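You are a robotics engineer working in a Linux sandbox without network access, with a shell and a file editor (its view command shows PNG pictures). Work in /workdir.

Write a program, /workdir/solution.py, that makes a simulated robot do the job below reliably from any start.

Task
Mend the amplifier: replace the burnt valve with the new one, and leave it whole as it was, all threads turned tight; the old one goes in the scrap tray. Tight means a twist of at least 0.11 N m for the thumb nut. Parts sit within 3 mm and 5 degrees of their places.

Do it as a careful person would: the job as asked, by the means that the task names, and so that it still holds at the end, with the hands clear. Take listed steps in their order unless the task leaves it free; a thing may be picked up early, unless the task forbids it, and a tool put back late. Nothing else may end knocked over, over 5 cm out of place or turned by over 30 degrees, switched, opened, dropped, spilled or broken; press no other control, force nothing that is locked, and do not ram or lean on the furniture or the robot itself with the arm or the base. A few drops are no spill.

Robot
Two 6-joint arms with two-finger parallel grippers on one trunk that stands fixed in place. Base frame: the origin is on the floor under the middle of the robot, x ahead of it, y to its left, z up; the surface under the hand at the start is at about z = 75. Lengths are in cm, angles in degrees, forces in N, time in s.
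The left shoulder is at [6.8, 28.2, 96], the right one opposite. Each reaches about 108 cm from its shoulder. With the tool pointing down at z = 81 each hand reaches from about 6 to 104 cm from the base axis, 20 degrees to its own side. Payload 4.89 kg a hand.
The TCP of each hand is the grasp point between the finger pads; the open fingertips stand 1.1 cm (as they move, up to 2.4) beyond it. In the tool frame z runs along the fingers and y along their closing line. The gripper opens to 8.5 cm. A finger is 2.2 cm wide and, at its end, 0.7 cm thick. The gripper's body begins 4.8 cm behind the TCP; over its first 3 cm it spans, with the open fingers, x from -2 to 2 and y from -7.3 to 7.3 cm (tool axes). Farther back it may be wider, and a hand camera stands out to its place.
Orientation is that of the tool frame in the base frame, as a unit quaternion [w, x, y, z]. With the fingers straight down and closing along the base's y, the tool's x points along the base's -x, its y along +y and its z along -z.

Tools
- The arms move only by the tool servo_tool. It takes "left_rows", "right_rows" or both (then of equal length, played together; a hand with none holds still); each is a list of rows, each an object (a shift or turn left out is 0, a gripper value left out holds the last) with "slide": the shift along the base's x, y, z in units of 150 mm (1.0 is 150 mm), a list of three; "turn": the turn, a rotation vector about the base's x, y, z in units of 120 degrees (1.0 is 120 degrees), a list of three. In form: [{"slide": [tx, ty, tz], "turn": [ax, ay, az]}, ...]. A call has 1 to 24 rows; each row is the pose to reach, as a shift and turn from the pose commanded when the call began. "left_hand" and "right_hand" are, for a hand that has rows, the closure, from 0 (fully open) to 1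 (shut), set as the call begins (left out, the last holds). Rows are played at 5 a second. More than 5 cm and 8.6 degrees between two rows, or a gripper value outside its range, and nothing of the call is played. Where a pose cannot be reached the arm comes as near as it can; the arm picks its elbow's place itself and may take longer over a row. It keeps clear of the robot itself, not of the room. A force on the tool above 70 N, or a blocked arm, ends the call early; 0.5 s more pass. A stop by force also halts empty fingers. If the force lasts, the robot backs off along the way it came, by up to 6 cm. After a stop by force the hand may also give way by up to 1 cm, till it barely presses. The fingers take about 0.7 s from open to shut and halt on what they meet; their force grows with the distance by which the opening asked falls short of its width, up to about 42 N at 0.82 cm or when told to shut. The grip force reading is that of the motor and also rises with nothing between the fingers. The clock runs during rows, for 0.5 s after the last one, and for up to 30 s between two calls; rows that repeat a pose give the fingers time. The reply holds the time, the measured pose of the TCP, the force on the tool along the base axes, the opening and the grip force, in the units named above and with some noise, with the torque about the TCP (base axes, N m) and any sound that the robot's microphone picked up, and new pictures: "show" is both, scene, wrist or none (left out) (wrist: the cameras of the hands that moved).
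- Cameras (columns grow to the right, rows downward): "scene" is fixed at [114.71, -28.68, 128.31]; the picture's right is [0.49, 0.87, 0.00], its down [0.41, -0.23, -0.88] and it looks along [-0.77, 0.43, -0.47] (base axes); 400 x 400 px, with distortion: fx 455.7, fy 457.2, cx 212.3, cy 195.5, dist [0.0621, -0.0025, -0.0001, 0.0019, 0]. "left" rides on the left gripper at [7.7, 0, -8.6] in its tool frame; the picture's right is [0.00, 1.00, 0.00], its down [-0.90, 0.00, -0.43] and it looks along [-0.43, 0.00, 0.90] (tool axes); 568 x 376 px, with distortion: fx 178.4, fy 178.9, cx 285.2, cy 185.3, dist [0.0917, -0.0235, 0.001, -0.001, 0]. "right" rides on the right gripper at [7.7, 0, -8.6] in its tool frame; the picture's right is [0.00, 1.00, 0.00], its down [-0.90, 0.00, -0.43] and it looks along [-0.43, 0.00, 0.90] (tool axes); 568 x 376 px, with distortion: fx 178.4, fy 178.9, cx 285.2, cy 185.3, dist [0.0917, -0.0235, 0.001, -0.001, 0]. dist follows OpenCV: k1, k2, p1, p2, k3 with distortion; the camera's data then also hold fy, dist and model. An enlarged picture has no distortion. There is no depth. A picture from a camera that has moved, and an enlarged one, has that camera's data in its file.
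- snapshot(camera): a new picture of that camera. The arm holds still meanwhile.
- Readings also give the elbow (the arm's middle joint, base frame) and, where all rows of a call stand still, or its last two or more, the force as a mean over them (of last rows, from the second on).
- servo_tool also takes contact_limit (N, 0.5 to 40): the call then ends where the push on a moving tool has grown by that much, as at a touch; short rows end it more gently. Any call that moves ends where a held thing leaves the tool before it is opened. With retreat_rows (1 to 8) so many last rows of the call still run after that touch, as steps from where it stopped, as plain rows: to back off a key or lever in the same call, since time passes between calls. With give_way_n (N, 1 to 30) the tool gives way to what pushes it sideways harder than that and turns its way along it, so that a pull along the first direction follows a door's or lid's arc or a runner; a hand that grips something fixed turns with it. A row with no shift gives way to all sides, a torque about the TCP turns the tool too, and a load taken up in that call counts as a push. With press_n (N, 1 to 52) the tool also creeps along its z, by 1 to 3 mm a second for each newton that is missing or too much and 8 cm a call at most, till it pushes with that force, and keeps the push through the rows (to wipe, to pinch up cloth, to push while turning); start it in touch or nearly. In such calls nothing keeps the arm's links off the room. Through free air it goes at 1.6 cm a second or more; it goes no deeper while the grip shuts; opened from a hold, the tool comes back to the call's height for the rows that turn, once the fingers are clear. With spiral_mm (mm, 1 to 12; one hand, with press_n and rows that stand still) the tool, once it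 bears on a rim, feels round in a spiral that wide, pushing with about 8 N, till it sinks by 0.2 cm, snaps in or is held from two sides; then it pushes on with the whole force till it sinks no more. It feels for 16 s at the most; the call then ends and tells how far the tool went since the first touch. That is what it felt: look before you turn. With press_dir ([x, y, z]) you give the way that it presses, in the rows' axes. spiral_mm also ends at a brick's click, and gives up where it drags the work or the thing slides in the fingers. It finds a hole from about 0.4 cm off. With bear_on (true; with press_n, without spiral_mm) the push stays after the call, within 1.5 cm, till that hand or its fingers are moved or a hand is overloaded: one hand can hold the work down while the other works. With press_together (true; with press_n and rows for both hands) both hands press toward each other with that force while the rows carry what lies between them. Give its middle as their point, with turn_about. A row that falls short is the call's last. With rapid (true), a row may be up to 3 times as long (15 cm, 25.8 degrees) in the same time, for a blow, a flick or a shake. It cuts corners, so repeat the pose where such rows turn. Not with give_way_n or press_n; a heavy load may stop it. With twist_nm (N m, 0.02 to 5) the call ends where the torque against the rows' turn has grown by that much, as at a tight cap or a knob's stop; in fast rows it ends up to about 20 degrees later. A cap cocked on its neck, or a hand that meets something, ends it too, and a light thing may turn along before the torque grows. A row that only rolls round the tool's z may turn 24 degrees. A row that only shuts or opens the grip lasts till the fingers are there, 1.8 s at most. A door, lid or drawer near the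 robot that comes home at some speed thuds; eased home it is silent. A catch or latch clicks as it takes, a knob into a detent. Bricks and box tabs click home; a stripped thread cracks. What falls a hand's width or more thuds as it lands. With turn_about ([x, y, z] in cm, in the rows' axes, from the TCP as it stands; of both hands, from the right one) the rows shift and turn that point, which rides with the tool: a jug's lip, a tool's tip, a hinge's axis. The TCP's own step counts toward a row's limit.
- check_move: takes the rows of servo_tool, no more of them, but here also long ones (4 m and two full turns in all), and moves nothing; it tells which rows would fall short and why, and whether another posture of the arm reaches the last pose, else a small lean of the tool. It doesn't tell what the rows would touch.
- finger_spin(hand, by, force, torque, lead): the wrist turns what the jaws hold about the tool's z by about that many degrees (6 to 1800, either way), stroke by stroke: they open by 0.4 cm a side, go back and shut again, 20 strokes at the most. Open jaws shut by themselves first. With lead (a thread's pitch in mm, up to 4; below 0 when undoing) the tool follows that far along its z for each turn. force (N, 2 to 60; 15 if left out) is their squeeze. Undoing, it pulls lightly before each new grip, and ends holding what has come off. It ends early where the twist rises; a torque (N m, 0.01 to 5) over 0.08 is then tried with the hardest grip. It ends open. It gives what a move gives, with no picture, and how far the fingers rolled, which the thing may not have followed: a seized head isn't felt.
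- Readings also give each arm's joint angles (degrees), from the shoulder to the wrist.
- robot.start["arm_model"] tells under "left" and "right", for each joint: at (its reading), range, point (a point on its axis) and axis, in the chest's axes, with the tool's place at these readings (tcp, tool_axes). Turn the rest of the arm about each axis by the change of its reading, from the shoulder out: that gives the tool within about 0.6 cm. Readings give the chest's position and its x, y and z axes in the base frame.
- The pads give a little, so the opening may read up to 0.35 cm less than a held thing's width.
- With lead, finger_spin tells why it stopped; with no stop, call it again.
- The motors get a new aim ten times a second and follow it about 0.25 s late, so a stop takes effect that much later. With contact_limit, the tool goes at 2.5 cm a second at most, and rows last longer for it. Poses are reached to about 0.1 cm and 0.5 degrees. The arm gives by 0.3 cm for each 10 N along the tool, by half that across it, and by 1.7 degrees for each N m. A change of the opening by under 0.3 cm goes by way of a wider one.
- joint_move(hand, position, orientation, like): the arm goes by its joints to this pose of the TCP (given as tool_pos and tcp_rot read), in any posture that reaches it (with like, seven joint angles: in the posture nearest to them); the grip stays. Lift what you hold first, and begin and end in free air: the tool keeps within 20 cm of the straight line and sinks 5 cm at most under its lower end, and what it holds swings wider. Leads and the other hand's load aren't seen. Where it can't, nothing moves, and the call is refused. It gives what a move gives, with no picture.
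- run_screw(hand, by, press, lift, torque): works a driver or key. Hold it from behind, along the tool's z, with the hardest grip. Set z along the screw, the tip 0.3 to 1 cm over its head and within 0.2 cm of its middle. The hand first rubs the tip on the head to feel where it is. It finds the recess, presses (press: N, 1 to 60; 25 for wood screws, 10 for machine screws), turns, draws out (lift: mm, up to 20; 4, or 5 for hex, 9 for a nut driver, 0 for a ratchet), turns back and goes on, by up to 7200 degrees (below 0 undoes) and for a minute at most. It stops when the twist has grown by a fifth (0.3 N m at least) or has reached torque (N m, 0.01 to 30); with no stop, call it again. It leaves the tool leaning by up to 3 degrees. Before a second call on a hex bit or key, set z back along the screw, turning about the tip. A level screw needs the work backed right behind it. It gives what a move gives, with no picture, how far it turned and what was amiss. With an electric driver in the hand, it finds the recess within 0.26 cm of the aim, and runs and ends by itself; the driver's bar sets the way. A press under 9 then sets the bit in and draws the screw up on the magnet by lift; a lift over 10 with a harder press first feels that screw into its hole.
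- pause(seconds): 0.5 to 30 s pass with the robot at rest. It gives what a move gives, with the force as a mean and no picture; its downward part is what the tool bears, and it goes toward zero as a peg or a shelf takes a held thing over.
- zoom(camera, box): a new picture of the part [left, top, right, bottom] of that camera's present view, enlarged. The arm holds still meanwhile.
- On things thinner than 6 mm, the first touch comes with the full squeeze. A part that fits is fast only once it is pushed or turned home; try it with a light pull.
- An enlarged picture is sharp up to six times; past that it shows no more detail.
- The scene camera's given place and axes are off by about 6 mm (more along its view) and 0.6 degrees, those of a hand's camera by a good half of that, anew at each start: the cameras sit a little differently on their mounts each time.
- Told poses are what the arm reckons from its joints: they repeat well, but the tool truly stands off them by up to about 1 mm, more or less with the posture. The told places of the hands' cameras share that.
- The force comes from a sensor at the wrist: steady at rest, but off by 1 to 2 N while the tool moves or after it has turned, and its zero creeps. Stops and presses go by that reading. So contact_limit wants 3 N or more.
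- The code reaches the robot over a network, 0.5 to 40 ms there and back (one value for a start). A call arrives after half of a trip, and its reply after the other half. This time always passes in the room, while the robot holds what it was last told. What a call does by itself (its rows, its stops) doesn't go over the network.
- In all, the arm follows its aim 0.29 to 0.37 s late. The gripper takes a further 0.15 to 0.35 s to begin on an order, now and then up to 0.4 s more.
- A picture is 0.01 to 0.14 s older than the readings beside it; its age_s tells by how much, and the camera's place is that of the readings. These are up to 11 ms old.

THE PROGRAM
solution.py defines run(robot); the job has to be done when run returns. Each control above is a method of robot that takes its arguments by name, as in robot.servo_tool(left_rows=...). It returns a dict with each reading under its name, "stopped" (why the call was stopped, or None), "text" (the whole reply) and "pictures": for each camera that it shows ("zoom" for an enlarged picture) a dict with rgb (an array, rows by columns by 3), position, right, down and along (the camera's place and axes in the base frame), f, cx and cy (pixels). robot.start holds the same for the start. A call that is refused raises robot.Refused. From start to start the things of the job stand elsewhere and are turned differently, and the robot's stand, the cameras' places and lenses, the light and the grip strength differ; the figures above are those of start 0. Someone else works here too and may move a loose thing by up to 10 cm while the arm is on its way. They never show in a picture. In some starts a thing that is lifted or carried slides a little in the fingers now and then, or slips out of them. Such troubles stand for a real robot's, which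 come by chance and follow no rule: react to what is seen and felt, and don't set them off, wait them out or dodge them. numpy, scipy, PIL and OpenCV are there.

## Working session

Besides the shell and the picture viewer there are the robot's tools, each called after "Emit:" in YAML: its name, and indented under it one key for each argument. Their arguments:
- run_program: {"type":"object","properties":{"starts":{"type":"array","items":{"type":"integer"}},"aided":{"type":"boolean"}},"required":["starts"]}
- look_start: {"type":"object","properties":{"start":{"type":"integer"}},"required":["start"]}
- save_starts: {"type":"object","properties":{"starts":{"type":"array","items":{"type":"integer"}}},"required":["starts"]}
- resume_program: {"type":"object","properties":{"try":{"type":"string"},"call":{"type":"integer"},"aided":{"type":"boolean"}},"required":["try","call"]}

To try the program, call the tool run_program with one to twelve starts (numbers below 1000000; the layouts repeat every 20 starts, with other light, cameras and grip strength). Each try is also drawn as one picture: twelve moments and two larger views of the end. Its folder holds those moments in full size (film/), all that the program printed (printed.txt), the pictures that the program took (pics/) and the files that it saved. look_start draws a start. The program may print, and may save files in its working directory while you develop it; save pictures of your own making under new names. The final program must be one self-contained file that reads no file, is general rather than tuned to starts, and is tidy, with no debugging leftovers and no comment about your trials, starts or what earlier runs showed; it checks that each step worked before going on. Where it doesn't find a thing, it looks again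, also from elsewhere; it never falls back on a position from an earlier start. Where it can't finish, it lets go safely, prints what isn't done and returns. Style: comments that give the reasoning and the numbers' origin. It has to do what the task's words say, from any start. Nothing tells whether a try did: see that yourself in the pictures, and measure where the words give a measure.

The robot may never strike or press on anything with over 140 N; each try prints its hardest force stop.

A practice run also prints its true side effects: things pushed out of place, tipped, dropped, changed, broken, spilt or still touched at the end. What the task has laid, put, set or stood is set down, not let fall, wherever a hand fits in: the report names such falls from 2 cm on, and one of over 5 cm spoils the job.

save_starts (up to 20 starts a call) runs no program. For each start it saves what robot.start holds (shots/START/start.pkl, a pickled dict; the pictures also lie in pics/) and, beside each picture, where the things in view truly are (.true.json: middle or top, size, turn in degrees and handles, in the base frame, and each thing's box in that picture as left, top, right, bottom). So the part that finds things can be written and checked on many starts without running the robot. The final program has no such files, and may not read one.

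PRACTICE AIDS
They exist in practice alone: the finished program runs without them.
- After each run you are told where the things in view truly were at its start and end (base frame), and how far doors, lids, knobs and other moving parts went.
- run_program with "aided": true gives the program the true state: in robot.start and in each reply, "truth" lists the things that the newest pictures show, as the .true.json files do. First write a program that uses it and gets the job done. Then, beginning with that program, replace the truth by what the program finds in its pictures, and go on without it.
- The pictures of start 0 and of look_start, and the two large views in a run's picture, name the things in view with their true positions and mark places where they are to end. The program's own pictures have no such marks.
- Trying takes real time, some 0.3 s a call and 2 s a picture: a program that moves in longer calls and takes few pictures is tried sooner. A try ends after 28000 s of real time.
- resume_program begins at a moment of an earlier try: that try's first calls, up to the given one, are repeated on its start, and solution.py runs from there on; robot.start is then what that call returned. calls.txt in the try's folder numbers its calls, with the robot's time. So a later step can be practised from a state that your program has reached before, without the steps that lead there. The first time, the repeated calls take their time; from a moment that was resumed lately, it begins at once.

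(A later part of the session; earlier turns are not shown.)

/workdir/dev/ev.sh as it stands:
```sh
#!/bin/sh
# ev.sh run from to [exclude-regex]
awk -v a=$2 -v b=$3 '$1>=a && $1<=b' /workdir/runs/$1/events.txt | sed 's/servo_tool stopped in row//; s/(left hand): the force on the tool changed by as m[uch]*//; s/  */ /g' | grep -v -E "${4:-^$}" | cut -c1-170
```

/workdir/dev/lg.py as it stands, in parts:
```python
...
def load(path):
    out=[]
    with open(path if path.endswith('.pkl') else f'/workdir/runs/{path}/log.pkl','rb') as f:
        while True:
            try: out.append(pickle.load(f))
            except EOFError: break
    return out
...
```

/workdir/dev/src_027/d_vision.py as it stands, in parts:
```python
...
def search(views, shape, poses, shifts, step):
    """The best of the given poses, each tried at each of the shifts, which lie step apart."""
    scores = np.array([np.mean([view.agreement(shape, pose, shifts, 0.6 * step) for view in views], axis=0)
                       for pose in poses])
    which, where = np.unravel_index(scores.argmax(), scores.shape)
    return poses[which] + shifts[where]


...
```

Emit:
run_program:
  starts: [112,113,114,115,116,117,120,121]
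  aided: true

```text
start 112: the program ran to its end; ended at 2275 s after 1043 calls; force stops 0; side effects: va nut1 on the floor; picture: runs/027_start112/film.png
truly, at the start (base frame, cm): valve guard middle [61.0, 3.0, 87.2], turned -90.0 degrees; new valve middle [74.4, 10.7, 77.8], turned -113.0 degrees; power valve middle [61.0, 7.4, 83.1], turned -90.0 degrees; power valve middle [61.0, -1.4, 83.1], turned -90.0 degrees; screening can middle [61.0, 3.0, 82.7], turned -90.0 degrees; thumb nut middle [61.0, 11.5, 88.7], turned -90.0 degrees; thumb nut middle [61.0, -5.5, 88.7], turned -90.0 degrees; burnt valve middle [61.0, 3.0, 82.2], turned -90.0 degrees; scrap top [65.0, -17.0, 75.4], turned -90.0 degrees; valve holder middle [65.0, 20.0, 76.2], turned -90.0 degrees; amplifier middle [64.0, 3.0, 81.9], turned -90.0 degrees; scrap tray middle [65.0, -17.0, 76.4], turned -90.0 degrees; marker middle [75.8, 24.9, 75.7], turned -86.0 degrees; charger switch middle [80.7, 18.6, 78.0], turned to -12.0 degrees (shut -12.0, open 12.0); drive middle [81.8, 34.0, 80.8], turned -90.0 degrees
truly, at the end (base frame, cm): valve guard middle [61.0, 3.0, 87.2], turned -90.0 degrees; new valve middle [74.4, 10.7, 77.8], turned -113.0 degrees; power valve middle [61.0, 7.4, 83.1], turned -90.0 degrees; power valve middle [61.0, -1.4, 83.1], turned -90.0 degrees; screening can middle [61.0, 3.0, 82.7], turned -90.0 degrees; thumb nut middle [56.0, 24.4, 75.7], turned 31.0 degrees; thumb nut middle [-83.6, 12.5, 1.1], turned 144.0 degrees; burnt valve middle [61.0, 3.0, 82.2], turned -90.0 degrees; scrap top [65.0, -17.0, 75.4], turned -90.0 degrees; valve holder middle [65.0, 20.0, 76.2], turned -90.0 degrees; marker middle [75.8, 24.9, 75.7],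 turned -86.0 degrees; amplifier middle [64.0, 3.0, 81.9], turned -90.0 degrees; charger switch middle [80.7, 18.6, 78.0], turned to -12.0 degrees (shut -12.0, open 12.0); drive middle [81.8, 34.0, 80.8], turned -90.0 degrees; pen middle [75.9, 45.4, 75.4], turned -93.0 degrees; drive middle [86.0, 34.0, 80.8], turned -90.0 degrees
truly, parts that move: charger switch turns from -12 (shut) to 12 (open) degrees: -12 at the start, -12 to -12 on the way, -12 at the end; second spring contact slides from 0 (shut) to 4 (open) mm: -0 at the start, -0 to -0 on the way, -0 at the end; first spring contact slides from 0 (shut) to 4 (open) mm: -0 at the start, -0 to -0 on the way, -0 at the end; copy button slides from 0 (shut) to 2 (open) mm: -0 at the start, -0 to -0 on the way, -0 at the end
the left nut slipped out of the fingers; trying again
the hand met something on its way down; trying again
the hand met something on its way down; trying again
the hand met something on its way down; trying again
the hand met something on its way down; trying again
the hand met something on its way down; trying again
the hand met something on its way down; trying again
the hand met something on its way down; trying again
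the hand met something on its way down; trying again
the hand met something on its way down; trying again
the right nut is not where it was; trying again
the right nut slipped out of the fingers; trying again
the right nut slipped out of the fingers; trying again
the right nut slipped out of the fingers; trying again
the right nut slipped out of the fingers; trying again
the right nut slipped out of the fingers; trying again
the hand met something on its way down; trying again
the right nut slipped out of the fingers; trying again
the right nut slipped out of the fingers; trying again
the right nut slipped out of the fingers; trying again
the right nut lies the other way round; trying again

start 113: the program ran to its end; ended at 1033 s after 385 calls; force stops 0; side effects: none; picture: runs/027_start113/film.png
truly, at the start (base frame, cm): valve guard middle [66.0, 13.0, 87.2], turned -90.0 degrees; new valve middle [80.0, 21.1, 77.8], turned -67.0 degrees; power valve middle [66.0, 17.4, 83.1], turned -90.0 degrees; power valve middle [66.0, 8.6, 83.1], turned -90.0 degrees; screening can middle [66.0, 13.0, 82.7], turned -90.0 degrees; thumb nut middle [66.0, 21.5, 88.7], turned -90.0 degrees; thumb nut middle [66.0, 4.5, 88.7], turned -90.0 degrees; burnt valve middle [66.0, 13.0, 82.2], turned -90.0 degrees; scrap top [70.0, -7.0, 75.4], turned -90.0 degrees; valve holder middle [70.0, 30.0, 76.2], turned -90.0 degrees; scrap tray middle [70.0, -7.0, 76.4], turned -90.0 degrees; marker middle [80.8, 34.8, 75.7], turned -86.0 degrees; drive middle [86.8, 44.0, 80.8], turned -90.0 degrees; amplifier middle [69.0, 13.0, 81.9], turned -90.0 degrees; charger switch middle [85.7, 28.6, 78.0], turned to -12.0 degrees (shut -12.0, open 12.0); pen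 middle [80.9, 55.4, 75.4], turned -93.0 degrees
truly, at the end (base frame, cm): valve guard middle [65.1, 13.0, 87.3], turned -90.0 degrees; new valve middle [80.0, 21.1, 77.8], turned -67.0 degrees; power valve middle [66.0, 17.4, 83.1], turned -90.0 degrees; power valve middle [66.0, 8.6, 83.1], turned -90.0 degrees; screening can middle [66.0, 13.0, 82.7], turned -90.0 degrees; thumb nut middle [61.1, 33.1, 75.7], turned -31.0 degrees; thumb nut middle [67.0, 39.1, 75.7], turned -44.0 degrees; burnt valve middle [66.0, 13.0, 82.2], turned -90.0 degrees; scrap top [70.0, -7.0, 75.4], turned -90.0 degrees; scrap tray middle [70.0, -7.0, 76.4], turned -90.0 degrees; guitar pick middle [81.9, -6.9, 75.1], turned -90.0 degrees; tin lid middle [85.0, 1.0, 77.8], turned -90.0 degrees; pick tin middle [85.0, 1.0, 76.5], turned -90.0 degrees; amplifier middle [69.0, 13.0, 81.9], turned -90.0 degrees; guitar pick middle [86.3, -11.5, 75.1], turned -40.0 degrees; guitar pick middle [90.9, -7.2, 75.1], turned 10.0 degrees
truly, parts that move: charger switch turns from -12 (shut) to 12 (open) degrees: -12 at the start, -12 to -12 on the way, -12 at the end; second spring contact slides from 0 (shut) to 4 (open) mm: -0 at the start, -0 to -0 on the way, -0 at the end; first spring contact slides from 0 (shut) to 4 (open) mm: -0 at the start, -0 to -0 on the way, -0 at the end; copy button slides from 0 (shut) to 2 (open) mm: -0 at the start, -0 to -0 on the way, -0 at the end; vocal fader slides from 0 (shut) to 70 (open) mm: 10 at the start, 10 to 10 on the way, 10 at the end
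a move was stopped: stopped in row 2 (left hand): the held thing left the tool; the commanded pose is now the measured one; trying again
the guard slipped out of the fingers; trying again
the guard slipped out of the fingers; trying again

start 114: the program ran to its end; ended at 2192 s after 1013 calls; force stops 0; side effects: none; picture: runs/027_start114/film.png
truly, at the start (base frame, cm): valve guard middle [66.0, 13.0, 87.2], turned -90.0 degrees; new valve middle [75.9, 32.8, 77.8], turned -170.0 degrees; power valve middle [66.0, 17.4, 83.1], turned -90.0 degrees; power valve middle [66.0, 8.6, 83.1], turned -90.0 degrees; screening can middle [66.0, 13.0, 82.7], turned -90.0 degrees; thumb nut middle [66.0, 21.5, 88.7], turned -90.0 degrees; thumb nut middle [66.0, 4.5, 88.7], turned -90.0 degrees; burnt valve middle [66.0, 13.0, 82.2], turned -90.0 degrees; scrap top [66.9, -5.3, 75.4], turned -130.0 degrees; valve holder middle [70.0, 30.0, 76.2], turned -90.0 degrees; scrap tray middle [66.9, -5.3, 76.4], turned -130.0 degrees; amplifier middle [69.0, 13.0, 81.9], turned -90.0 degrees; marker middle [80.8, 34.8, 75.7], turned -86.0 degrees; charger switch middle [85.7, 28.6, 78.0], turned to -12.0 degrees (shut -12.0, open 12.0); drive middle [86.8, 44.0, 80.8], turned -90.0 degrees; guitar pick middle [81.9, -6.9, 75.1], turned -90.0 degrees
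truly, at the end (base frame, cm): valve guard middle [65.5, 55.5, 75.7], turned -90.0 degrees; new valve middle [69.8, -10.1, 76.5], turned -37.0 degrees; power valve middle [66.0, 17.4, 83.1], turned -89.0 degrees; power valve middle [66.2, 8.6, 83.1], turned -89.0 degrees; screening can middle [68.7, 14.8, 80.7], turned -1.0 degrees; thumb nut middle [61.0, 33.0, 75.7], turned -30.0 degrees; thumb nut middle [66.9, 39.0, 75.7], turned -45.0 degrees; burnt valve middle [72.9, -9.3, 76.4], turned 161.0 degrees; scrap top [70.2, -8.7, 75.4], turned -137.0 degrees; scrap tray middle [70.2, -8.7, 76.4], turned -137.0 degrees; guitar pick middle [81.9, -6.9, 75.1], turned -90.0 degrees; tin lid middle [85.0, 1.0, 77.8], turned -90.0 degrees; guitar pick middle [86.3, -11.5, 75.1], turned -40.0 degrees; pick tin middle [85.0, 1.0, 76.5], turned -90.0 degrees; amplifier middle [69.1, 13.1, 81.9], turned -89.0 degrees; guitar pick middle [90.9, -7.2, 75.1], turned 10.0 degrees
truly, parts that move: charger switch turns from -12 (shut) to 12 (open) degrees: -12 at the start, -12 to -12 on the way, -12 at the end; second spring contact slides from 0 (shut) to 4 (open) mm: -0 at the start, -0 to -0 on the way, -0 at the end; first spring contact slides from 0 (shut) to 4 (open) mm: -0 at the start, -0 to -0 on the way, -0 at the end; copy button slides from 0 (shut) to 2 (open) mm: -0 at the start, -0 to -0 on the way, -0 at the end; dock switch turns from -12 (shut) to 12 (open) degrees: -12 at the start, -12 to -12 on the way, -12 at the end
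the can slipped out of the fingers; trying again
the jaws had no room round the can; trying again
the jaws had no room round the can; trying again
the jaws had no room round the can; trying again
the jaws had no room round the can; trying again
the new valve slipped out of the fingers; trying again
the new valve slipped out of the fingers; trying again
the new valve slipped out of the fingers; trying again
the jaws had no room round the new valve; trying again
the jaws had no room round the new valve; trying again
the hand met something on its way down; trying again
the hand met something on its way down; trying again
the hand met something on its way down; trying again
the hand met something on its way down; trying again
the hand met something on its way down; trying again
the hand met something on its way down; trying again
the hand met something on its way down; trying again

start 115: the program ran to its end; ended at 1556 s after 644 calls; force stops 0; side effects: none; picture: runs/027_start115/film.png
truly, at the start (base frame, cm): valve guard middle [81.0, 3.0, 87.2], turned -90.0 degrees; new valve middle [73.0, 16.4, 77.8], turned -166.0 degrees; power valve middle [81.0, 7.4, 83.1], turned -90.0 degrees; power valve middle [81.0, -1.4, 83.1], turned -90.0 degrees; screening can middle [81.0, 3.0, 82.7], turned -90.0 degrees; thumb nut middle [81.0, 11.5, 88.7], turned -90.0 degrees; thumb nut middle [81.0, -5.5, 88.7], turned -90.0 degrees; burnt valve middle [81.0, 3.0, 82.2], turned -90.0 degrees; scrap top [85.0, -17.0, 75.4], turned -90.0 degrees
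truly, at the end (base frame, cm): valve guard middle [76.0, 44.0, 75.7], turned -90.0 degrees; new valve middle [83.1, 4.5, 80.2], turned -111.0 degrees; power valve middle [81.1, 7.5, 83.1], turned -90.0 degrees; power valve middle [81.0, -1.4, 83.1], turned -90.0 degrees; screening can middle [86.5, 39.5, 78.5], turned -90.0 degrees; thumb nut middle [76.1, 24.5, 75.7], turned -45.0 degrees; thumb nut middle [83.4, 30.5, 75.7], turned -44.0 degrees; burnt valve middle [84.7, -16.8, 76.5], turned -76.0 degrees; scrap top [85.0, -17.0, 75.4], turned -90.0 degrees; amplifier middle [84.0, 3.0, 81.9], turned -90.0 degrees; valve holder middle [85.0, 20.0, 76.2], turned -90.0 degrees; scrap tray middle [85.0, -17.0, 76.4], turned -90.0 degrees; battery middle [100.0, 5.0, 75.7], turned -104.0 degrees; tin lid middle [100.0, -9.0, 77.8], turned -90.0 degrees; battery middle [101.0, 8.3, 75.7], turned -82.0 degrees; pick tin middle [100.0, -9.0, 76.5], turned -90.0 degrees
truly, parts that move: charger switch turns from -12 (shut) to 12 (open) degrees: -12 at the start, -12 to -12 on the way, -12 at the end; second spring contact slides from 0 (shut) to 4 (open) mm: -0 at the start, -0 to -0 on the way, -0 at the end; first spring contact slides from 0 (shut) to 4 (open) mm: -0 at the start, -0 to -0 on the way, -0 at the end; copy button slides from 0 (shut) to 2 (open) mm: -0 at the start, -0 to -0 on the way, -0 at the end; dock switch turns from -12 (shut) to 12 (open) degrees: -12 at the start, -12 to -12 on the way, -12 at the end
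the hand met something on its way; trying again
the new valve slipped out of the fingers; trying again
the new valve slipped out of the fingers; trying again
the new valve slipped out of the fingers; trying again
the jaws had no room round the new valve; trying again
the jaws had no room round the new valve; trying again
the jaws did not shut on the new valve; trying again
the jaws had no room round the new valve; trying again
the jaws had no room round the new valve; trying again
the jaws had no room round the new valve; trying again
the jaws had no room round the new valve; trying again
the jaws had no room round the new valve; trying again
the jaws had no room round the new valve; trying again

start 116: the program ran to its end; ended at 1966 s after 841 calls; force stops 0; side effects: va nut1 on the floor; picture: runs/027_start116/film.png
truly, at the start (base frame, cm): valve guard middle [76.0, 3.0, 87.2], turned -90.0 degrees; new valve middle [68.5, 16.2, 77.8], turned -95.0 degrees; power valve middle [76.0, 7.4, 83.1], turned -90.0 degrees; power valve middle [76.0, -1.4, 83.1], turned -90.0 degrees; screening can middle [76.0, 3.0, 82.7], turned -90.0 degrees; thumb nut middle [76.0, 11.5, 88.7], turned -90.0 degrees; thumb nut middle [76.0, -5.5, 88.7], turned -90.0 degrees; burnt valve middle [76.0, 3.0, 82.2], turned -90.0 degrees; scrap top [80.0, -17.0, 75.4], turned -90.0 degrees; valve holder middle [80.0, 20.0, 76.2], turned -90.0 degrees; amplifier middle [79.0, 3.0, 81.9], turned -90.0 degrees
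truly, at the end (base frame, cm): valve guard middle [76.1, 3.0, 87.2], turned -90.0 degrees; new valve middle [68.1, 16.3, 77.8], turned -73.0 degrees; power valve middle [76.0, 7.4, 83.1], turned -90.0 degrees; power valve middle [76.0, -1.4, 83.1], turned -90.0 degrees; screening can middle [76.0, 3.0, 82.7], turned -90.0 degrees; thumb nut middle [71.0, 24.5, 75.7], turned -144.0 degrees; thumb nut middle [35.6, -1.9, 0.7], turned 136.0 degrees; burnt valve middle [76.0, 3.0, 82.2], turned -90.0 degrees; scrap top [80.0, -17.0, 75.4], turned -90.0 degrees; valve holder middle [79.8, 20.5, 76.2], turned -89.0 degrees; marker middle [90.8, 24.8, 75.7], turned -86.0 degrees; amplifier middle [79.0, 3.0, 81.9], turned -90.0 degrees; charger switch middle [95.7, 18.6, 78.0], turned to -12.0 degrees (shut -12.0, open 12.0); drive middle [96.8, 34.0, 80.8], turned -90.0 degrees; pen middle [90.9, 45.4, 75.4], turned -93.0 degrees; drive middle [101.0, 34.0, 80.8], turned -90.0 degrees
truly, parts that move: charger switch turns from -12 (shut) to 12 (open) degrees: -12 at the start, -12 to -12 on the way, -12 at the end; second spring contact slides from 0 (shut) to 4 (open) mm: -0 at the start, -0 to -0 on the way, -0 at the end; top drawer unit drawer slides from 0 (shut) to 405 (open) mm: 0 at the start, 0 to 0 on the way, 0 at the end
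the left nut slipped out of the fingers; trying again
the hand met something on its way down; trying again
the hand met something on its way down; trying again
the left nut slipped out of the fingers; trying again
the hand met something on its way down; trying again
the hand met something on its way down; trying again
the hand met something on its way down; trying again
the hand met something on its way down; trying again
the hand met something on its way down; trying again
the hand met something on its way down; trying again
the hand met something on its way down; trying again
the hand met something on its way down; trying again
the hand met something on its way down; trying again
the right nut slipped out of the fingers; trying again
the right nut is not where it was; trying again
the right nut slipped out of the fingers; trying again
the right nut slipped out of the fingers; trying again
the hand met something on its way down; trying again
the hand met something on its way down; trying again
the right nut slipped out of the fingers; trying again
the right nut slipped out of the fingers; trying again
the hand met something on its way down; trying again
the right nut slipped out of the fingers; trying again
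the right nut slipped out of the fingers; trying again
the right nut slipped out of the fingers; trying again

start 117: the program ran to its end; ended at 976 s after 355 calls; force stops 0; side effects: none; picture: runs/027_start117/film.png
truly, at the start (base frame, cm): valve guard middle [61.0, 8.0, 87.2], turned -90.0 degrees; new valve middle [52.5, 0.7, 77.8], turned 147.0 degrees; power valve middle [61.0, 12.4, 83.1], turned -90.0 degrees; power valve middle [61.0, 3.6, 83.1], turned -90.0 degrees; screening can middle [61.0, 8.0, 82.7], turned -90.0 degrees; thumb nut middle [61.0, 16.5, 88.7], turned -90.0 degrees; thumb nut middle [61.0, -0.5, 88.7], turned -90.0 degrees; burnt valve middle [61.0, 8.0, 82.2], turned -90.0 degrees; scrap top [65.0, -12.0, 75.4], turned -90.0 degrees; valve holder middle [65.0, 25.0, 76.2], turned -90.0 degrees; amplifier middle [64.0, 8.0, 81.9], turned -90.0 degrees; scrap tray middle [65.0, -12.0, 76.4], turned -90.0 degrees; marker middle [75.8, 29.8, 75.7], turned -86.0 degrees
truly, at the end (base frame, cm): valve guard middle [60.1, 9.5, 87.3], turned -90.0 degrees; new valve middle [52.5, 0.7, 77.8], turned 147.0 degrees; power valve middle [61.0, 12.4, 83.1], turned -90.0 degrees; power valve middle [61.0, 3.6, 83.1], turned -90.0 degrees; screening can middle [61.0, 8.0, 82.7], turned -90.0 degrees; thumb nut middle [56.0, 28.0, 75.7], turned -31.0 degrees; thumb nut middle [60.5, 35.5, 75.7], turned -61.0 degrees; burnt valve middle [61.0, 8.0, 82.2], turned -90.0 degrees; scrap top [65.0, -12.0, 75.4], turned -90.0 degrees; scrap tray middle [65.0, -12.0, 76.4], turned -90.0 degrees; amplifier middle [64.0, 8.0, 81.9], turned -90.0 degrees; tin lid middle [80.0, -4.0, 77.8], turned -90.0 degrees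; guitar pick middle [76.9, -11.9, 75.1], turned -90.0 degrees; pick tin middle [80.0, -4.0, 76.5], turned -90.0 degrees; guitar pick middle [81.3, -16.5, 75.1], turned -40.0 degrees; guitar pick middle [85.9, -12.2, 75.1], turned 10.0 degrees
truly, parts that move: second spring contact slides from 0 (shut) to 4 (open) mm: -0 at the start, -0 to -0 on the way, -0 at the end; charger switch turns from -12 (shut) to 12 (open) degrees: -12 at the start, -12 to -12 on the way, -12 at the end; first spring contact slides from 0 (shut) to 4 (open) mm: -0 at the start, -0 to -0 on the way, -0 at the end; copy button slides from 0 (shut) to 2 (open) mm: -0 at the start, -0 to -0 on the way, -0 at the end; dock switch turns from -12 (shut) to 12 (open) degrees: -12 at the start, -12 to -12 on the way, -12 at the end
the guard slipped out of the fingers; trying again

start 120: the program ran to its end; ended at 2080 s after 1008 calls; force stops 0; side effects: va nut1 on the floor; va valve broken; picture: runs/027_start120/film.png
truly, at the start (base frame, cm): valve guard middle [61.0, 13.0, 87.2], turned -90.0 degrees; new valve middle [58.7, 28.5, 77.8], turned -166.0 degrees; power valve middle [61.0, 17.4, 83.1], turned -90.0 degrees; power valve middle [61.0, 8.6, 83.1], turned -90.0 degrees; screening can middle [61.0, 13.0, 82.7], turned -90.0 degrees; thumb nut middle [61.0, 21.5, 88.7], turned -90.0 degrees; thumb nut middle [61.0, 4.5, 88.7], turned -90.0 degrees; burnt valve middle [61.0, 13.0, 82.2], turned -90.0 degrees; scrap top [65.0, -7.0, 75.4], turned -90.0 degrees; scrap tray middle [65.0, -7.0, 76.4], turned -90.0 degrees; valve holder middle [65.0, 30.0, 76.2], turned -90.0 degrees; guitar pick middle [76.9, -6.9, 75.1], turned -90.0 degrees
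truly, at the end (base frame, cm): valve guard middle [61.0, 13.0, 87.2], turned -90.0 degrees; new valve middle [700.7, -645.6, -5998.1], turned 28.0 degrees; power valve middle [61.0, 17.4, 83.1], turned -90.0 degrees; power valve middle [61.0, 8.6, 83.1], turned -90.0 degrees; screening can middle [61.0, 13.0, 82.7], turned -90.0 degrees; thumb nut middle [59.2, 37.5, 75.7], turned -34.0 degrees; thumb nut middle [38.5, -13.8, 0.7], turned 58.0 degrees; burnt valve middle [61.0, 13.0, 82.2], turned -90.0 degrees; scrap top [65.0, -7.0, 75.4], turned -90.0 degrees; valve holder middle [65.0, 30.0, 76.2], turned -90.0 degrees; amplifier middle [64.0, 13.0, 81.9], turned -90.0 degrees; marker middle [75.8, 34.9, 75.7], turned -86.0 degrees; scrap tray middle [65.0, -7.0, 76.4], turned -90.0 degrees; charger switch middle [80.7, 28.6, 78.0], turned to -12.0 degrees (shut -12.0, open 12.0)
truly, parts that move: charger switch turns from -12 (shut) to 12 (open) degrees: -12 at the start, -12 to -12 on the way, -12 at the end; second spring contact slides from 0 (shut) to 4 (open) mm: -0 at the start, -0 to -0 on the way, -0 at the end; first spring contact slides from 0 (shut) to 4 (open) mm: -0 at the start, -0 to -0 on the way, -0 at the end; copy button slides from 0 (shut) to 2 (open) mm: -0 at the start, -0 to -0 on the way, -0 at the end
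the left nut slipped out of the fingers; trying again
the left nut slipped out of the fingers; trying again
the left nut slipped out of the fingers; trying again
the left nut slipped out of the fingers; trying again
the hand met something on its way down; trying again
the hand met something on its way down; trying again
the jaws had no room round the left nut; trying again
the left nut slipped out of the fingers; trying again
the left nut slipped out of the fingers; trying again
the hand met something on its way down; trying again
the hand met something on its way down; trying again
the hand met something on its way down; trying again
the hand met something on its way down; trying again
the jaws had no room round the left nut; trying again
the left nut lies the other way round; trying again
the left nut slipped out of the fingers; trying again
the left nut slipped out of the fingers; trying again
the right nut slipped out of the fingers; trying again

start 121: the program ran to its end; ended at 897 s after 297 calls; force stops 0; side effects: va guard on the floor; picture: runs/027_start121/film.png
truly, at the start (base frame, cm): valve guard middle [66.0, 8.0, 87.2], turned -90.0 degrees; new valve middle [64.0, 32.0, 77.8], turned -64.0 degrees; power valve middle [66.0, 12.4, 83.1], turned -90.0 degrees; power valve middle [66.0, 3.6, 83.1], turned -90.0 degrees; screening can middle [66.0, 8.0, 82.7], turned -90.0 degrees; thumb nut middle [66.0, 16.5, 88.7], turned -90.0 degrees; thumb nut middle [66.0, -0.5, 88.7], turned -90.0 degrees; burnt valve middle [66.0, 8.0, 82.2], turned -90.0 degrees; scrap top [70.0, -12.0, 75.4], turned -90.0 degrees; scrap tray middle [70.0, -12.0, 76.4], turned -90.0 degrees; valve holder middle [70.0, 25.0, 76.2], turned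 -90.0 degrees; amplifier middle [69.0, 8.0, 81.9], turned -90.0 degrees; guitar pick middle [81.9, -11.9, 75.1], turned -90.0 degrees; guitar pick middle [86.3, -16.5, 75.1], turned -40.0 degrees; marker middle [80.8, 29.8, 75.7], turned -86.0 degrees; tin lid middle [85.0, -4.0, 77.8], turned -90.0 degrees
truly, at the end (base frame, cm): valve guard middle [20.6, 15.5, 2.2], turned -57.0 degrees; new valve middle [64.0, 32.0, 77.8], turned -64.0 degrees; power valve middle [66.0, 12.4, 83.1], turned -90.0 degrees; power valve middle [66.0, 3.6, 83.1], turned -90.0 degrees; screening can middle [66.0, 8.0, 82.7], turned -90.0 degrees; thumb nut middle [71.4, 37.0, 75.7], turned -41.0 degrees; thumb nut middle [62.5, 39.8, 75.7], turned -43.0 degrees; burnt valve middle [66.0, 8.0, 82.2], turned -90.0 degrees; scrap top [70.0, -12.0, 75.4], turned -90.0 degrees; valve holder middle [70.0, 25.0, 76.2], turned -90.0 degrees; amplifier middle [69.0, 8.0, 81.9], turned -90.0 degrees; marker middle [80.8, 29.8, 75.7], turned -86.0 degrees; charger switch middle [85.7, 23.6, 78.0], turned to -12.0 degrees (shut -12.0, open 12.0); drive middle [86.8, 39.0, 80.8], turned -90.0 degrees; battery middle [86.0, 13.3, 75.7], turned -82.0 degrees; battery middle [85.0, 10.0, 75.7], turned -104.0 degrees
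truly, parts that move: charger switch turns from -12 (shut) to 12 (open) degrees: -12 at the start, -12 to -12 on the way, -12 at the end; second spring contact slides from 0 (shut) to 4 (open) mm: -0 at the start, -0 to -0 on the way, -0 at the end; first spring contact slides from 0 (shut) to 4 (open) mm: -0 at the start, -0 to -0 on the way, -0 at the end; dock switch turns from -12 (shut) to 12 (open) degrees: -12 at the start, -12 to -12 on the way, -12 at the end; copy button slides from 0 (shut) to 2 (open) mm: -0 at the start, -0 to -0 on the way, -0 at the end
the guard slipped out of the fingers; trying again
```

```bash
cd /workdir; python dev/gym.py 027 | sed 's/on its way down/BUMP/g' | cut -c1-330
```

```text
== 027_start112
  110 left nut uv [-5. 12.5 11.7] | 130 found 57,16,-0.1 e[ 0.04 0.05 -0.05] 0.0/0 | BUMP | BUMP | BUMP | BUMP | BUMP | BUMP | BUMP | BUMP | BUMP | GYM left nut FAILED too many setbacks
  297 right nut uv [-9. -8.5 14.8] | 317 found 52,-6,-0.1 e[-0.01 0.03 -0.02] 0.0/0 | park | GYM right nut ok setbacks 1
  358 right nut uv [-3.8 -8.5 15.4] | no | no | no | no | 434 found 57,16,-0.0 e[ 0.02 0.06 -0. ] 0.0/0 | park | GYM right nut ok setbacks 1
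  474 right nut uv [-5.9 -8.6 15.5] | 494 found 52,-4,1.1 e[ 0.02 -0.02 -0.01] 90.3/90 | park | park | GYM right nut ok setbacks 1
  623 right nut uv [-4.6 -3.9 15.4] | 643 found 56,1,-0.1 e[ 0.04 0.04 -0.08] 0.0/0 | BUMP | park | park | GYM right nut ok setbacks 2
  806 right nut uv [-8.5 0. 11.8] | 826 found 55,-1,1.4 e[-0.03 -0.01 -0.04] 180.0/180 | park | park | park | GYM right nut ok setbacks 1
  903 right nut uv [-1.8 -6.7 15.4] | no | no | no | no | 980 found 51,-6,1.0 e[-0.02 0.05 -0.06] 89.8/90 | the other way round | park | park | park | GYM right nut ok setbacks 2
== 027_start113
  187 guard uv [-1.4 -0.1 15.4] | no | no | no | no | no | no | no | no | no | no | no | no | no | no | guard was not found | GYM guard FAILED the guard was not found
== 027_start114
  179 can uv [ 1.2 -1.2 13.3] | 199 found 69,10,5.7 e[-0.07 -0.04 -0.05] 90.2/90 | DRAG | room round the can | 223 found 69,10,5.7 e[-0.04 -0.08 -0. ] 90.2/90 | DRAG | room round the can | 247 found 69,10,5.8 e[-0.07 -0.05 0.05] 90.2/90 | DRAG | room round the can | no | no | no | no | no | no | 344 found 69,11,5.7 e[-0.01 -0.1 
  648 new valve uv [-7. -6.9 4.3] | 669 found 59,6,0.0 e[-0. -0.02 0.1 ] 0.0/0 | park | GYM new valve ok setbacks 1
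  710 new valve uv [-7.8 -4.1 4.2] | 731 found 58,9,0.1 e[-0.07 -0.07 0.13] 0.0/0 | park | GYM new valve ok setbacks 1
  771 new valve uv [ -3.2 -20.5 4.3] | no | no | no | no | no | no | no | no | no | no | no | 904 found 69,-3,1.3 e[ 3.18 0.28 -0.03] 87.4/90 | DRAG | round the new valve | 930 found 66,-10,1.5 e[ 0.01 0.04 -0.01] 89.2/90 | DRAG | round the new valve | 954 found 68,-12,1.4 e[-0.03 -0.03 0.08] 87.6/90 | BUMP | BUMP | BUMP | BUMP 
== 027_start115
  236 new valve uv [-8.8 -1.3 1.5] | something on its way | 266 found 72,1,0.2 e[-0.03 0.04 0.26] 0.0/0 | park | GYM new valve ok setbacks 2
  303 new valve uv [ -6.5 -15.4 5.5] | 324 found 75,-13,1.3 e[ 0.01 -0.01 0.16] 91.4/90 | park | park | park | GYM new valve ok setbacks 1
  403 new valve uv [-0.1 0. 10.3] | 424 found 82,6,5.5 e[0.09 0.05 0.03] 92.3/90 | DRAG | round the new valve | 449 found 81,6,5.2 e[0.02 0.04 0.06] 89.8/90 | DRAG | round the new valve | no | no | no | 496 found 81,4,3.9 e[-2.22 -1.61 1.38] 21.3/90 | on the new valve | 523 found 81,6,5.4 e[ 0.12 -0.01 0.13] 90.7/90 | DRAG | rou
== 027_start116
  106 left nut uv [-0. 15.5 11.9] | 127 found 77,19,0.0 e[0.02 0.02 0.09] 0.0/0 | BUMP | BUMP | park | GYM left nut ok setbacks 3
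  184 left nut uv [-5.1 12.5 10.3] | 204 found 70,16,0.1 e[0. 0.03 0.1 ] 0.0/0 | DRAG | BUMP | DRAG | BUMP | DRAG | BUMP | DRAG | BUMP | DRAG | BUMP | DRAG | BUMP | DRAG | BUMP | DRAG | BUMP | DRAG | BUMP | GYM left nut FAILED too many setbacks
  295 right nut uv [-9.3 -0.7 6.9] | 316 found 66,2,0.0 e[-0.02 -0.02 0.04] 0.0/0 | not where it was | 364 found 70,16,0.0 e[0. 0.03 0.05] 0.0/0 | park | park | GYM right nut ok setbacks 2
  420 right nut uv [-9.3 9.3 6.9] | 440 found 66,14,0.0 e[0.01 0.05 0.06] 0.0/0 | park | GYM right nut ok setbacks 1
  480 right nut uv [-4.7 -3.9 15.4] | 500 found 71,-0,0.1 e[-0. -0.01 0.1 ] 0.0/0 | BUMP | BUMP | park | park | GYM right nut ok setbacks 3
  605 right nut uv [-2.7 -5.9 15.4] | 625 found 71,-3,0.0 e[0.07 0.08 0.08] 0.0/0 | BUMP | 663 found 67,-3,0.1 e[0.05 0.02 0.11] 0.0/0 | park | GYM right nut ok setbacks 3
  703 right nut uv [-7.9 -8.5 15.4] | 724 found 67,-5,1.2 e[ 0.05 -0. 0.08] 90.3/90 | park | park | GYM right nut ok setbacks 1
  781 right nut uv [-3.2 -5.4 15.4] | 802 found 71,-3,0.0 e[-0.02 -0.01 0.08] 0.0/0 | park | park | GYM right nut ok setbacks 1
== 027_start117
  157 guard uv [-1.3 1.3 15.4] | no | no | no | no | no | no | no | no | no | no | no | no | no | no | guard was not found | GYM guard FAILED the guard was not found
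== 027_start120
  109 left nut uv [-0.2 9.1 15.4] | 153 found 66,39,-0.2 e[-0.02 -0.04 -0.11] 0.0/0 | 182 found 66,39,-0.1 e[-0.01 0.01 -0.1 ] 0.0/0 | park | 213 found 64,39,-0.2 e[-0.01 0.03 -0.11] 0.0/0 | park | GYM left nut ok setbacks 3
  249 left nut uv [-2. 15.5 10.1] | no | 301 found 59,28,-0.3 e[-0.01 -0.03 -0.25] 0.0/0 | DRAG | BUMP | DRAG | BUMP | DRAG | round the left nut | 334 found 59,30,-0.1 e[-0.04 0.01 -0.08] 0.0/0 | park | GYM left nut ok setbacks 4
  373 left nut uv [-2. 15.2 15.4] | 393 found 59,29,-0.1 e[-0.08 -0.03 -0.07] 0.0/0 | park | park | GYM left nut ok setbacks 1
  449 left nut uv [-2. 15.5 8.6] | no | 501 found 59,28,-0.1 e[ 0.07 -0.02 -0.06] 7.7/0 | BUMP | DRAG | BUMP | DRAG | BUMP | DRAG | BUMP | DRAG | round the left nut | 550 found 57,28,1.0 e[-0.05 0. -0.11] 90.4/90 | the other way round | park | park | GYM left nut ok setbacks 7
  614 left nut uv [-1.2 12.9 15.4] | 658 found 67,24,1.4 e[ 0.02 -0.04 -0.03] 180.0/180 | park | park | park | GYM left nut ok setbacks 1
  735 left nut uv [-2. 24.2 6.7] | 755 found 60,37,-0.2 e[-0.02 -0.04 -0.17] 0.0/0 | park | GYM left nut ok setbacks 1
  818 right nut uv [-0.6 -8. 15.4] | no | no | no | no | no | no | no | no | no | no | no | no | no | nut was not found | GYM right nut FAILED the right nut was not found
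== 027_start121
  162 guard uv [-3.6 -0. 15.4] | no | no | no | no | no | no | guard was not found | GYM guard FAILED the guard was not found
```

```bash
cd /workdir && sh dev/ev.sh 027_start112 126 165 | grep -v ' fit ' | cut -c1-150 | head -40; echo; sh dev/ev.sh 027_start116 200 222 | grep -v ' fit ' | cut -c1-150 | head -30; echo;  sh dev/ev.sh 027_start120 298 340 | grep -v ' fit ' | cut -c1-150 | head -40
```

```text
 130 388.5 = True [56.94 16.45 74.91 y5.9 t0.0] ERR left nut [ 0.04 0.05 -0.05] tilt 0.0/0
 130 388.5 best left nut 
 130 388.5 = [56.94 16.45 77.51 y140.9 t180.0]
 134 400.7 glance left nut
 135 400.7 = [56.96 16.38 74.91 y5.9 t0.0] ERR left nut [ 0.06 -0.02 -0.05] tilt 0.0/0
 137 403.0 ! 3 [] pos [57.01, 16.35, 79.61] F [0.5, 0.0, 0.6] T -0.01 w 3.53
 137 403.0 take RAISED the hand met something on its way down
 137 403.0 withdraw 
 139 406.4 take left nut
 139 406.4 best left nut 
 139 406.4 = [56.96 16.38 77.51 y125.9 t180.0]
 142 414.8 glance left nut
 143 414.8 = [56.96 16.37 74.91 y5.9 t0.0] ERR left nut [ 0.06 -0.03 -0.05] tilt 0.0/0
 145 417.1 ! 3 [] pos [56.98, 16.39, 79.63] F [0.9, -0.4, -0.2] T -0.03 w 3.53
 145 417.1 take RAISED the hand met something on its way down
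 145 417.1 withdraw 
 147 420.5 take left nut
 147 420.5 best left nut 
 147 420.5 = [56.96 16.37 77.51 y110.9 t180.0]
 150 428.9 glance left nut
 151 428.9 = [56.89 16.35 74.91 y5.9 t0.0] ERR left nut [-0.01 -0.05 -0.05] tilt 0.0/0
 153 431.2 ! 3 [] pos [56.93, 16.46, 79.6] F [-0.2, -0.3, 0.5] T 0.0 w 3.53
 153 431.2 take RAISED the hand met something on its way down
 153 431.2 withdraw 
 155 434.6 take left nut
 155 434.6 best left nut 
 155 434.6 = [56.89 16.35 77.51 y95.9 t180.0]
 158 443.0 glance left nut
 159 443.0 = [56.90 16.37 74.91 y5.9 t0.0] ERR left nut [ 0. -0.03 -0.05] tilt 0.0/0
 161 445.4 ! 3 [] pos [56.91, 16.41, 79.61] F [0.9, 0.1, -0.7] T 0.02 w 3.53
 161 445.4 take RAISED the hand met something on its way down
 161 445.4 withdraw 
 163 448.8 take left nut
 163 448.8 best left nut 
 163 448.8 = [56.90 16.37 77.51 y155.9 t180.0]

 204 543.7 = True [70.40 15.53 75.06 y8.7 t0.0] ERR left nut [0. 0.03 0.1 ] tilt 0.0/0
 204 543.7 best left nut 
 204 543.7 = [70.81 15.24 77.66 y143.7 t180.0]
 204 543.7 draw_out left nut
 204 543.7 best left nut 
 204 543.7 = [70.40 15.53 78.91 y75.0 t180.0]
 207 556.7 ! 24 [] pos [70.4, 15.6, 82.67] F [0.4, 0.5, -0.4] T 0.02 w 0.0
 207 556.7 draw_out RAISED the hand met something on its way down
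 207 556.7 take RAISED the hand met something on its way down
 207 556.7 withdraw 
 209 560.1 take left nut
 209 560.1 best left nut 
 209 560.1 = [70.81 15.24 77.66 y143.7 t180.0]
 209 560.1 draw_out left nut
 209 560.1 best left nut 
 209 560.1 = [70.71 15.00 78.83 y120.0 t165.0]
 212 570.1 ! 24 [] pos [70.69, 14.96, 82.59] F [-0.5, 0.0, 0.3] T -0.01 w 0.0
 212 570.1 draw_out RAISED the hand met something on its way down
 212 570.1 take RAISED the hand met something on its way down
 212 570.1 withdraw 
 214 573.5 take left nut
 214 573.5 best left nut 
 214 573.5 = [70.81 15.24 77.66 y143.7 t180.0]
 214 573.5 draw_out left nut
 214 573.5 best left nut 
 214 573.5 = [70.94 15.84 78.83 y-150.0 t165.0]
 217 583.4 ! 20 [] pos [70.96, 15.85, 84.61] F [-0.6, 1.2, 0.8] T 0.05 w 0.0
 217 583.4 draw_out RAISED the hand met something on its way down
 217 583.4 take RAISED the hand met something on its way down
 217 583.4 withdraw 

 301 647.9 = True [58.99 28.37 74.71 y9.6 t0.0] ERR left nut [-0.01 -0.03 -0.25] tilt 0.0/0
 301 647.9 best left nut 
 301 647.9 = [59.04 28.87 77.31 y84.6 t180.0]
 301 647.9 draw_out left nut
 301 647.9 best left nut 
 301 647.9 = [59.61 28.37 78.49 y180.0 t165.0]
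 304 659.3 ! 23 [] pos [59.68, 28.33, 83.29] F [0.0, 0.7, 0.0] T 0.04 w 0.0
 304 659.3 draw_out RAISED the hand met something on its way down
 304 659.3 take RAISED the hand met something on its way down
 304 659.3 withdraw 
 306 663.0 take left nut
 306 663.0 best left nut 
 306 663.0 = [59.04 28.87 77.31 y84.6 t180.0]
 306 663.0 draw_out left nut
 306 663.0 best left nut 
 306 663.0 = [59.59 28.53 78.49 y-165.0 t165.0]
 308 671.4 ! 24 [] pos [59.61, 28.5, 82.19] F [0.3, -0.5, -0.2] T -0.02 w 0.0
 308 671.4 draw_out RAISED the hand met something on its way down
 308 671.4 take RAISED the hand met something on its way down
 308 671.4 withdraw 
 310 674.6 take left nut
 310 674.6 best left nut 
 310 674.6 = [59.04 28.87 77.31 y84.6 t180.0]
 310 674.6 draw_out left nut
 310 674.6 best left nut 
 310 674.6 = [59.53 28.68 78.49 y-150.0 t165.0]
 314 686.5 ! 7 [] pos [59.52, 28.61, 79.07] F [-0.2, 0.3, 1.1] T 0.0 w 0.0
 315 689.9 take RAISED the jaws had no room round the left nut
 315 689.9 withdraw 
 317 693.8 take left nut
 317 693.8 find left nut
 326 705.4 scan 0.1s [58.69 29.87 75.00 y0.0 t0.0]
 326 705.4 inspect left nut [58.69 29.87 75.00 y0.0 t0.0]
 334 714.8 = True [58.66 29.81 74.88 y6.8 t0.0] ERR left nut [-0.04 0.01 -0.08] tilt 0.0/0
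 334 714.8 best left nut 
 334 714.8 = [58.60 30.31 77.48 y96.8 t180.0]
 338 727.9 glance left nut
 339 727.9 = [58.73 29.70 74.88 y6.8 t0.0] ERR left nut [ 0.03 -0.1 -0.08] tilt 0.0/0
```

```bash
cd /workdir && cat > dev/nat.py <<'EOF'
# what became of the slips that were not staged
import glob,re,sys
for f in sorted(glob.glob('/workdir/runs/*/events.txt')):
    L=[re.sub(' +',' ',l).strip() for l in open(f)]
    lastdrop=-99; seen=-99
    for i,l in enumerate(L):
        n=int(l.split()[0])
        if 'DROP' in l: lastdrop=n
        if ('left the tool' in l or 'slipped out' in l) and n-lastdrop>4 and n-seen>3:
            seen=n
            ctx=[x for x in L[max(0,i-12):i] if re.search(r' (park|seat|discard|carry|set_down|take) ',x)][-1:]
            fnd=next((x for x in L[i:i+60] if '= True' in x and 'ERR' in x),'')
            print(f.split('/')[-2],l[:150],'|',ctx and ctx[0][:50],'|',fnd[:110])
EOF
python dev/nat.py | cut -c1-330
```

```text
Traceback (most recent call last):
  File "/workdir/dev/nat.py", line 7, in <module>
    n=int(l.split()[0])
ValueError: invalid literal for int() with base 10: 'feel'
```

```bash
cd /workdir && sed -i "s/        n=int(l.split()\[0\])/        if not l.split() or not l.split()[0].isdigit(): continue\n        n=int(l.split()[0])/" dev/nat.py && python dev/nat.py | sed 's/stopped in row//; s/the commanded pose is now the measured one//' | cut -c1-300
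```

```text
020_start10 270 881.8 ! servo_tool  9 (left hand): the held thing left the tool; the comman ['heard: thud'] pos [69.95, 38.74, 93.49] F [-0.1, 1.0,  | 269 879.5 seat guard 1.20 4 | 280 895.5 = True [71.11 13.07 75.05 y0.1 t0.0] ERR amplifier [0.11 0.07 0.1 ] tilt 0.0/0
020_start12 75 115.7 ! servo_tool  3 (left hand): the held thing left the tool; the comman [] pos [61.14, 11.43, 93.9] F [0.2, -0.2, 0.2] T -0.01 w  | 64 101.2 take left nut | 85 129.0 = True [61.05 2.93 75.03 y0.2 t0.0] ERR amplifier [ 0.05 -0.06 0.08] tilt 0.0/0
020_start13 355 1110.8 take RAISED the right nut slipped out of the fingers | 345 1093.8 take right nut | 365 1125.2 = True [65.97 13.00 75.02 y0.2 t0.0] ERR amplifier [-0.03 0.01 0.07] tilt 0.0/0
020_start13 395 1172.0 ! servo_tool  8 (left hand): the held thing left the tool; the comman ['heard: thud'] pos [66.05, 25.09, 93.52] F [2.8, 5.9,  | 393 1165.2 seat right nut 0.85 4 | 405 1184.4 = True [65.98 13.00 75.02 y0.3 t0.0] ERR amplifier [-0.02 0.01 0.07] tilt 0.0/0
020_start5 270 848.3 ! servo_tool  7 (left hand): the held thing left the tool; the comman [] pos [63.05, 55.97, 92.52] F [0.2, 0.2, 0.3] T 0.03 w  | 258 825.5 take guard | 281 865.0 = True [66.01 12.97 75.03 y-0.1 t0.0] ERR amplifier [ 0.01 -0.04 0.08] tilt 0.0/0
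022_start37 85 327.7 ! servo_tool  7 (left hand): the held thing left the tool; the comman ['heard: thud'] pos [56.11, 28.0, 93.59] F [-0.8, 0.7, -1 | 83 322.6 set_down [56.10 27.97 77.42 y180.0 t179.7 | 95 342.1 = True [60.99 7.92 75.10 y-0.0 t0.0] ERR amplifier [-0.01 -0.08 0.15] tilt 0.0/0
022_start37 730 1584.8 ! servo_tool  9 (left hand): the held thing left the tool; the comman [] pos [61.13, 16.52, 92.83] F [1.0, 0.2, 1.5] T -0.06  | [] | 741 1598.5 = True [60.99 7.92 75.10 y-0.1 t0.0] ERR amplifier [-0.01 -0.09 0.15] tilt 0.0/0
022_start37 1673 2778.7 ! servo_tool  15 (left hand): the held thing left the tool; the comma [] pos [61.05, 8.01, 94.28] F [-0.8, 0.8, -0.2] T -0.0 | 1672 2773.0 seat left nut 0.85 4 | 
025_start102 710 1516.4 withdraw RAISED the new valve slipped out of the fingers | 709 1515.3 park RAISED the new valve did not come  | 728 1540.7 = True [69.96 23.62 75.25 y-0.6 t0.0] ERR new valve [-0.04 0.02 0.3 ] tilt 0.0/0
025_start105 207 713.8 ! servo_tool  6 (left hand): the held thing left the tool; the comman [] pos [62.85, 55.02, 79.08] F [0.4, -0.4, -0.5] T -0.01 | 206 711.3 carry [65.98 13.03 89.04 y90.0 t179.8] | 225 736.2 = True [67.91 55.06 75.06 y0.4 t0.0] ERR guard [ 0.01 -0.04 0.11] tilt 0.0/0
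025_start111 132 596.2 ! servo_tool  4 (left hand): the held thing left the tool; the comman [] pos [73.54, 46.44, 80.39] F [0.0, 0.1, 0.2] T 0.0 w 3 | 127 585.9 carry [82.06 54.94 77.41 y90.0 t179.9] | 150 618.6 = True [74.49 46.38 75.80 y-2.5 t21.6] ERR guard [ 0.02 -0.01 0. ] tilt 21.6/21
027_start112 549 1332.3 ! servo_tool  2 (left hand): the held thing left the tool; the comman [] pos [55.57, 21.74, 86.52] F [0.2, -0.4, 0.0] T 0.0 w | 546 1325.1 carry [60.98 -5.50 90.61 y-59.8 t179.9] | 567 1353.6 = True [57.45 25.54 76.40 y-179.5 t180.0] ERR right nut [-0.05 0.04 -0.04] tilt 180.
027_start112 703 1626.5 ! servo_tool  4 (left hand): the held thing left the tool; the comman [] pos [56.08, 24.47, 86.41] F [0.3, -0.1, 0.2] T -0.02 | 701 1620.7 carry [60.98 -5.53 90.54 y-59.9 t179.7] | 745 1682.9 = True [53.85 14.69 76.45 y-174.3 t180.0] ERR right nut [ 0.05 -0.01 0.01] tilt 180.
027_start113 132 621.0 ! servo_tool  2 (left hand): the held thing left the tool; the comman [] pos [60.91, 49.98, 78.85] F [0.4, -0.2, -0.2] T 0.01  | 126 591.3 carry [60.97 54.08 77.37 y90.0 t179.7] | 151 645.1 = True [61.07 47.64 75.01 y-0.2 t0.0] ERR guard [-0.03 0.04 0.06] tilt 0.0/0
027_start116 567 1448.7 ! servo_tool  2 (left hand): the held thing left the tool; the comman [] pos [70.98, 24.46, 82.96] F [0.7, -0.5, -0.2] T 0.0  | 566 1446.1 carry [75.95 -5.43 90.70 y-59.9 t179.8] | 585 1472.5 = True [71.83 25.82 75.05 y-8.4 t0.0] ERR right nut [0.03 0.02 0.09] tilt 0.0/0
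027_start116 644 1579.5 take RAISED the right nut slipped out of the fingers | 634 1562.5 take right nut | 663 1605.7 = True [66.85 -2.68 75.07 y9.2 t0.0] ERR right nut [0.05 0.02 0.11] tilt 0.0/0
027_start120 164 444.9 ! servo_tool  3 (left hand): the held thing left the tool; the comman [] pos [65.48, 38.87, 78.93] F [0.2, -0.2, -0.1] T 0.0 w | [] | 182 467.8 = True [65.59 38.81 74.86 y-10.3 t0.0] ERR left nut [-0.01 0.01 -0.1 ] tilt 0.0/0
027_start120 195 488.0 ! servo_tool  2 (left hand): the held thing left the tool; the comman [] pos [62.46, 38.24, 79.11] F [0.0, -0.1, -0.4] T 0.01  | 193 484.4 carry [59.00 37.47 77.72 y-30.0 t180.0] | 213 510.5 = True [64.29 38.83 74.85 y-6.8 t0.0] ERR left nut [-0.01 0.03 -0.11] tilt 0.0/0
```

```bash
cd /workdir && cat > dev/slides.py <<'EOF'
import glob,re,collections
nom={'can':7.0,'burnt valve':5.35,'new valve':5.35,'left nut':2.6,'right nut':2.6,'guard':2.4}
cnt=collections.Counter()
for f in sorted(glob.glob('/workdir/runs/02*/events.txt')):
    for l in open(f):
        m=re.search(r'^ *(\d+) .*= held \[(\S+) (\S+) (\S+) y\S+ t(\S+)\] slant (\S+) ERR ([a-z ]+) \[(.*)\]',l)
        if m and abs(float(m[6]))<8 and float(m[5])>170:
            cnt[m[7]]+=1
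            d=float(m[4])-nom[m[7]]
            if abs(d)>0.3: print(f.split('/')[-2],m[1],m[7],round(d,2),m[8])
print(cnt)
EOF
python dev/slides.py | head -50; python - <<'EOF'
import json,glob
t=json.load(open(glob.glob('/workdir/shots/0/pics/*scene.true.json')[0]))
for x in (t if isinstance(t,list) else t['things']):
    if x['name'] in('valve holder','new valve','scrap tray','amplifier','valve guard','thumb nut'): print({k:v for k,v in x.items() if k!='box'})
EOF
```

```text
020_start10 315 guard 0.48 0.13 0.08 0.02
020_start12 114 left nut 0.31 -0.03  0.05 -0.02
020_start7 378 left nut 0.82 -0.03  0.24 -0.13
021_start11 91 left nut 0.6 -0.01 -0.   -0.21
022_start22 536 guard 0.37 -0.08  0.03  0.06
022_start37 147 right nut -0.34 -0.03 -0.1   0.14
022_start37 352 guard 0.69 0.05 0.02 0.02
022_start37 560 left nut 0.43 -0.07  0.03  0.02
022_start37 700 left nut 0.75 -0.04 -0.03  0.12
022_start37 706 left nut 0.76 -0.04 -0.05  0.07
022_start37 1538 left nut 0.56 -0.05 -0.02  0.08
022_start37 1672 left nut 0.84  0.02 -0.05  0.16
022_start38 531 can -0.48  0.   -0.14  0.16
022_start38 536 can -0.48 -0.   -0.03  0.17
022_start38 688 can -0.52  0.   -0.15  0.18
022_start38 702 can -0.52 -0.03 -0.22  0.24
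022_start38 716 can -0.52 -0.   -0.15  0.21
022_start38 721 can -0.52  0.03 -0.01  0.22
022_start38 735 can -0.52 -0.06 -0.21  0.2 
022_start38 749 can -0.52 -0.04 -0.13  0.22
022_start38 763 can -0.52 -0.04 -0.24  0.24
022_start38 768 can -0.52 0.08 0.   0.22
022_start38 903 can -0.42  0.02 -0.12  0.13
022_start38 908 can -0.42  0.02 -0.16  0.12
023_start38 56 can -0.42 -0.04 -0.2   0.13
025_start105 246 guard 0.33 -0.06 -1.44  0.08
027_start112 219 right nut -0.4  0.03 -0.01  0.16
027_start113 185 guard 0.42 -0.07 -0.05  0.01
Counter({'left nut': 149, 'right nut': 142, 'can': 120, 'guard': 100, 'new valve': 97, 'burnt valve': 33})
{'name': 'valve guard', 'centre': [61.0, 13.0, 87.2], 'size': [20.0, 4.4, 1.5], 'yaw': -90.0, 'tilt': 0, 'foot_top_z': [86.5, 88.0]}
{'name': 'new valve', 'centre': [58.7, 28.5, 77.8], 'size': [2.1, 2.1, 5.7], 'yaw': -166.0, 'tilt': 0, 'foot_top_z': [75.0, 80.7]}
{'name': 'thumb nut', 'centre': [61.0, 21.5, 88.7], 'size': [2.2, 2.2, 1.5], 'yaw': -90.0, 'tilt': 0, 'foot_top_z': [88.0, 89.5]}
{'name': 'thumb nut', 'centre': [61.0, 4.5, 88.7], 'size': [2.2, 2.2, 1.5], 'yaw': -90.0, 'tilt': 0, 'foot_top_z': [88.0, 89.5]}
{'name': 'valve holder', 'centre': [65.0, 30.0, 76.2], 'size': [4.8, 4.8, 2.5], 'yaw': -90.0, 'tilt': 0, 'foot_top_z': [75.0, 77.5]}
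{'name': 'scrap tray', 'centre': [65.0, -7.0, 76.4], 'size': [11.0, 8.5, 2.8], 'yaw': -90.0, 'tilt': 0, 'foot_top_z': [75.0, 77.8]}
{'name': 'amplifier', 'centre': [64.0, 13.0, 81.9], 'size': [20.0, 12.5, 13.9], 'yaw': -90.0, 'tilt': 0, 'foot_top_z': [75.0, 88.9]}
```

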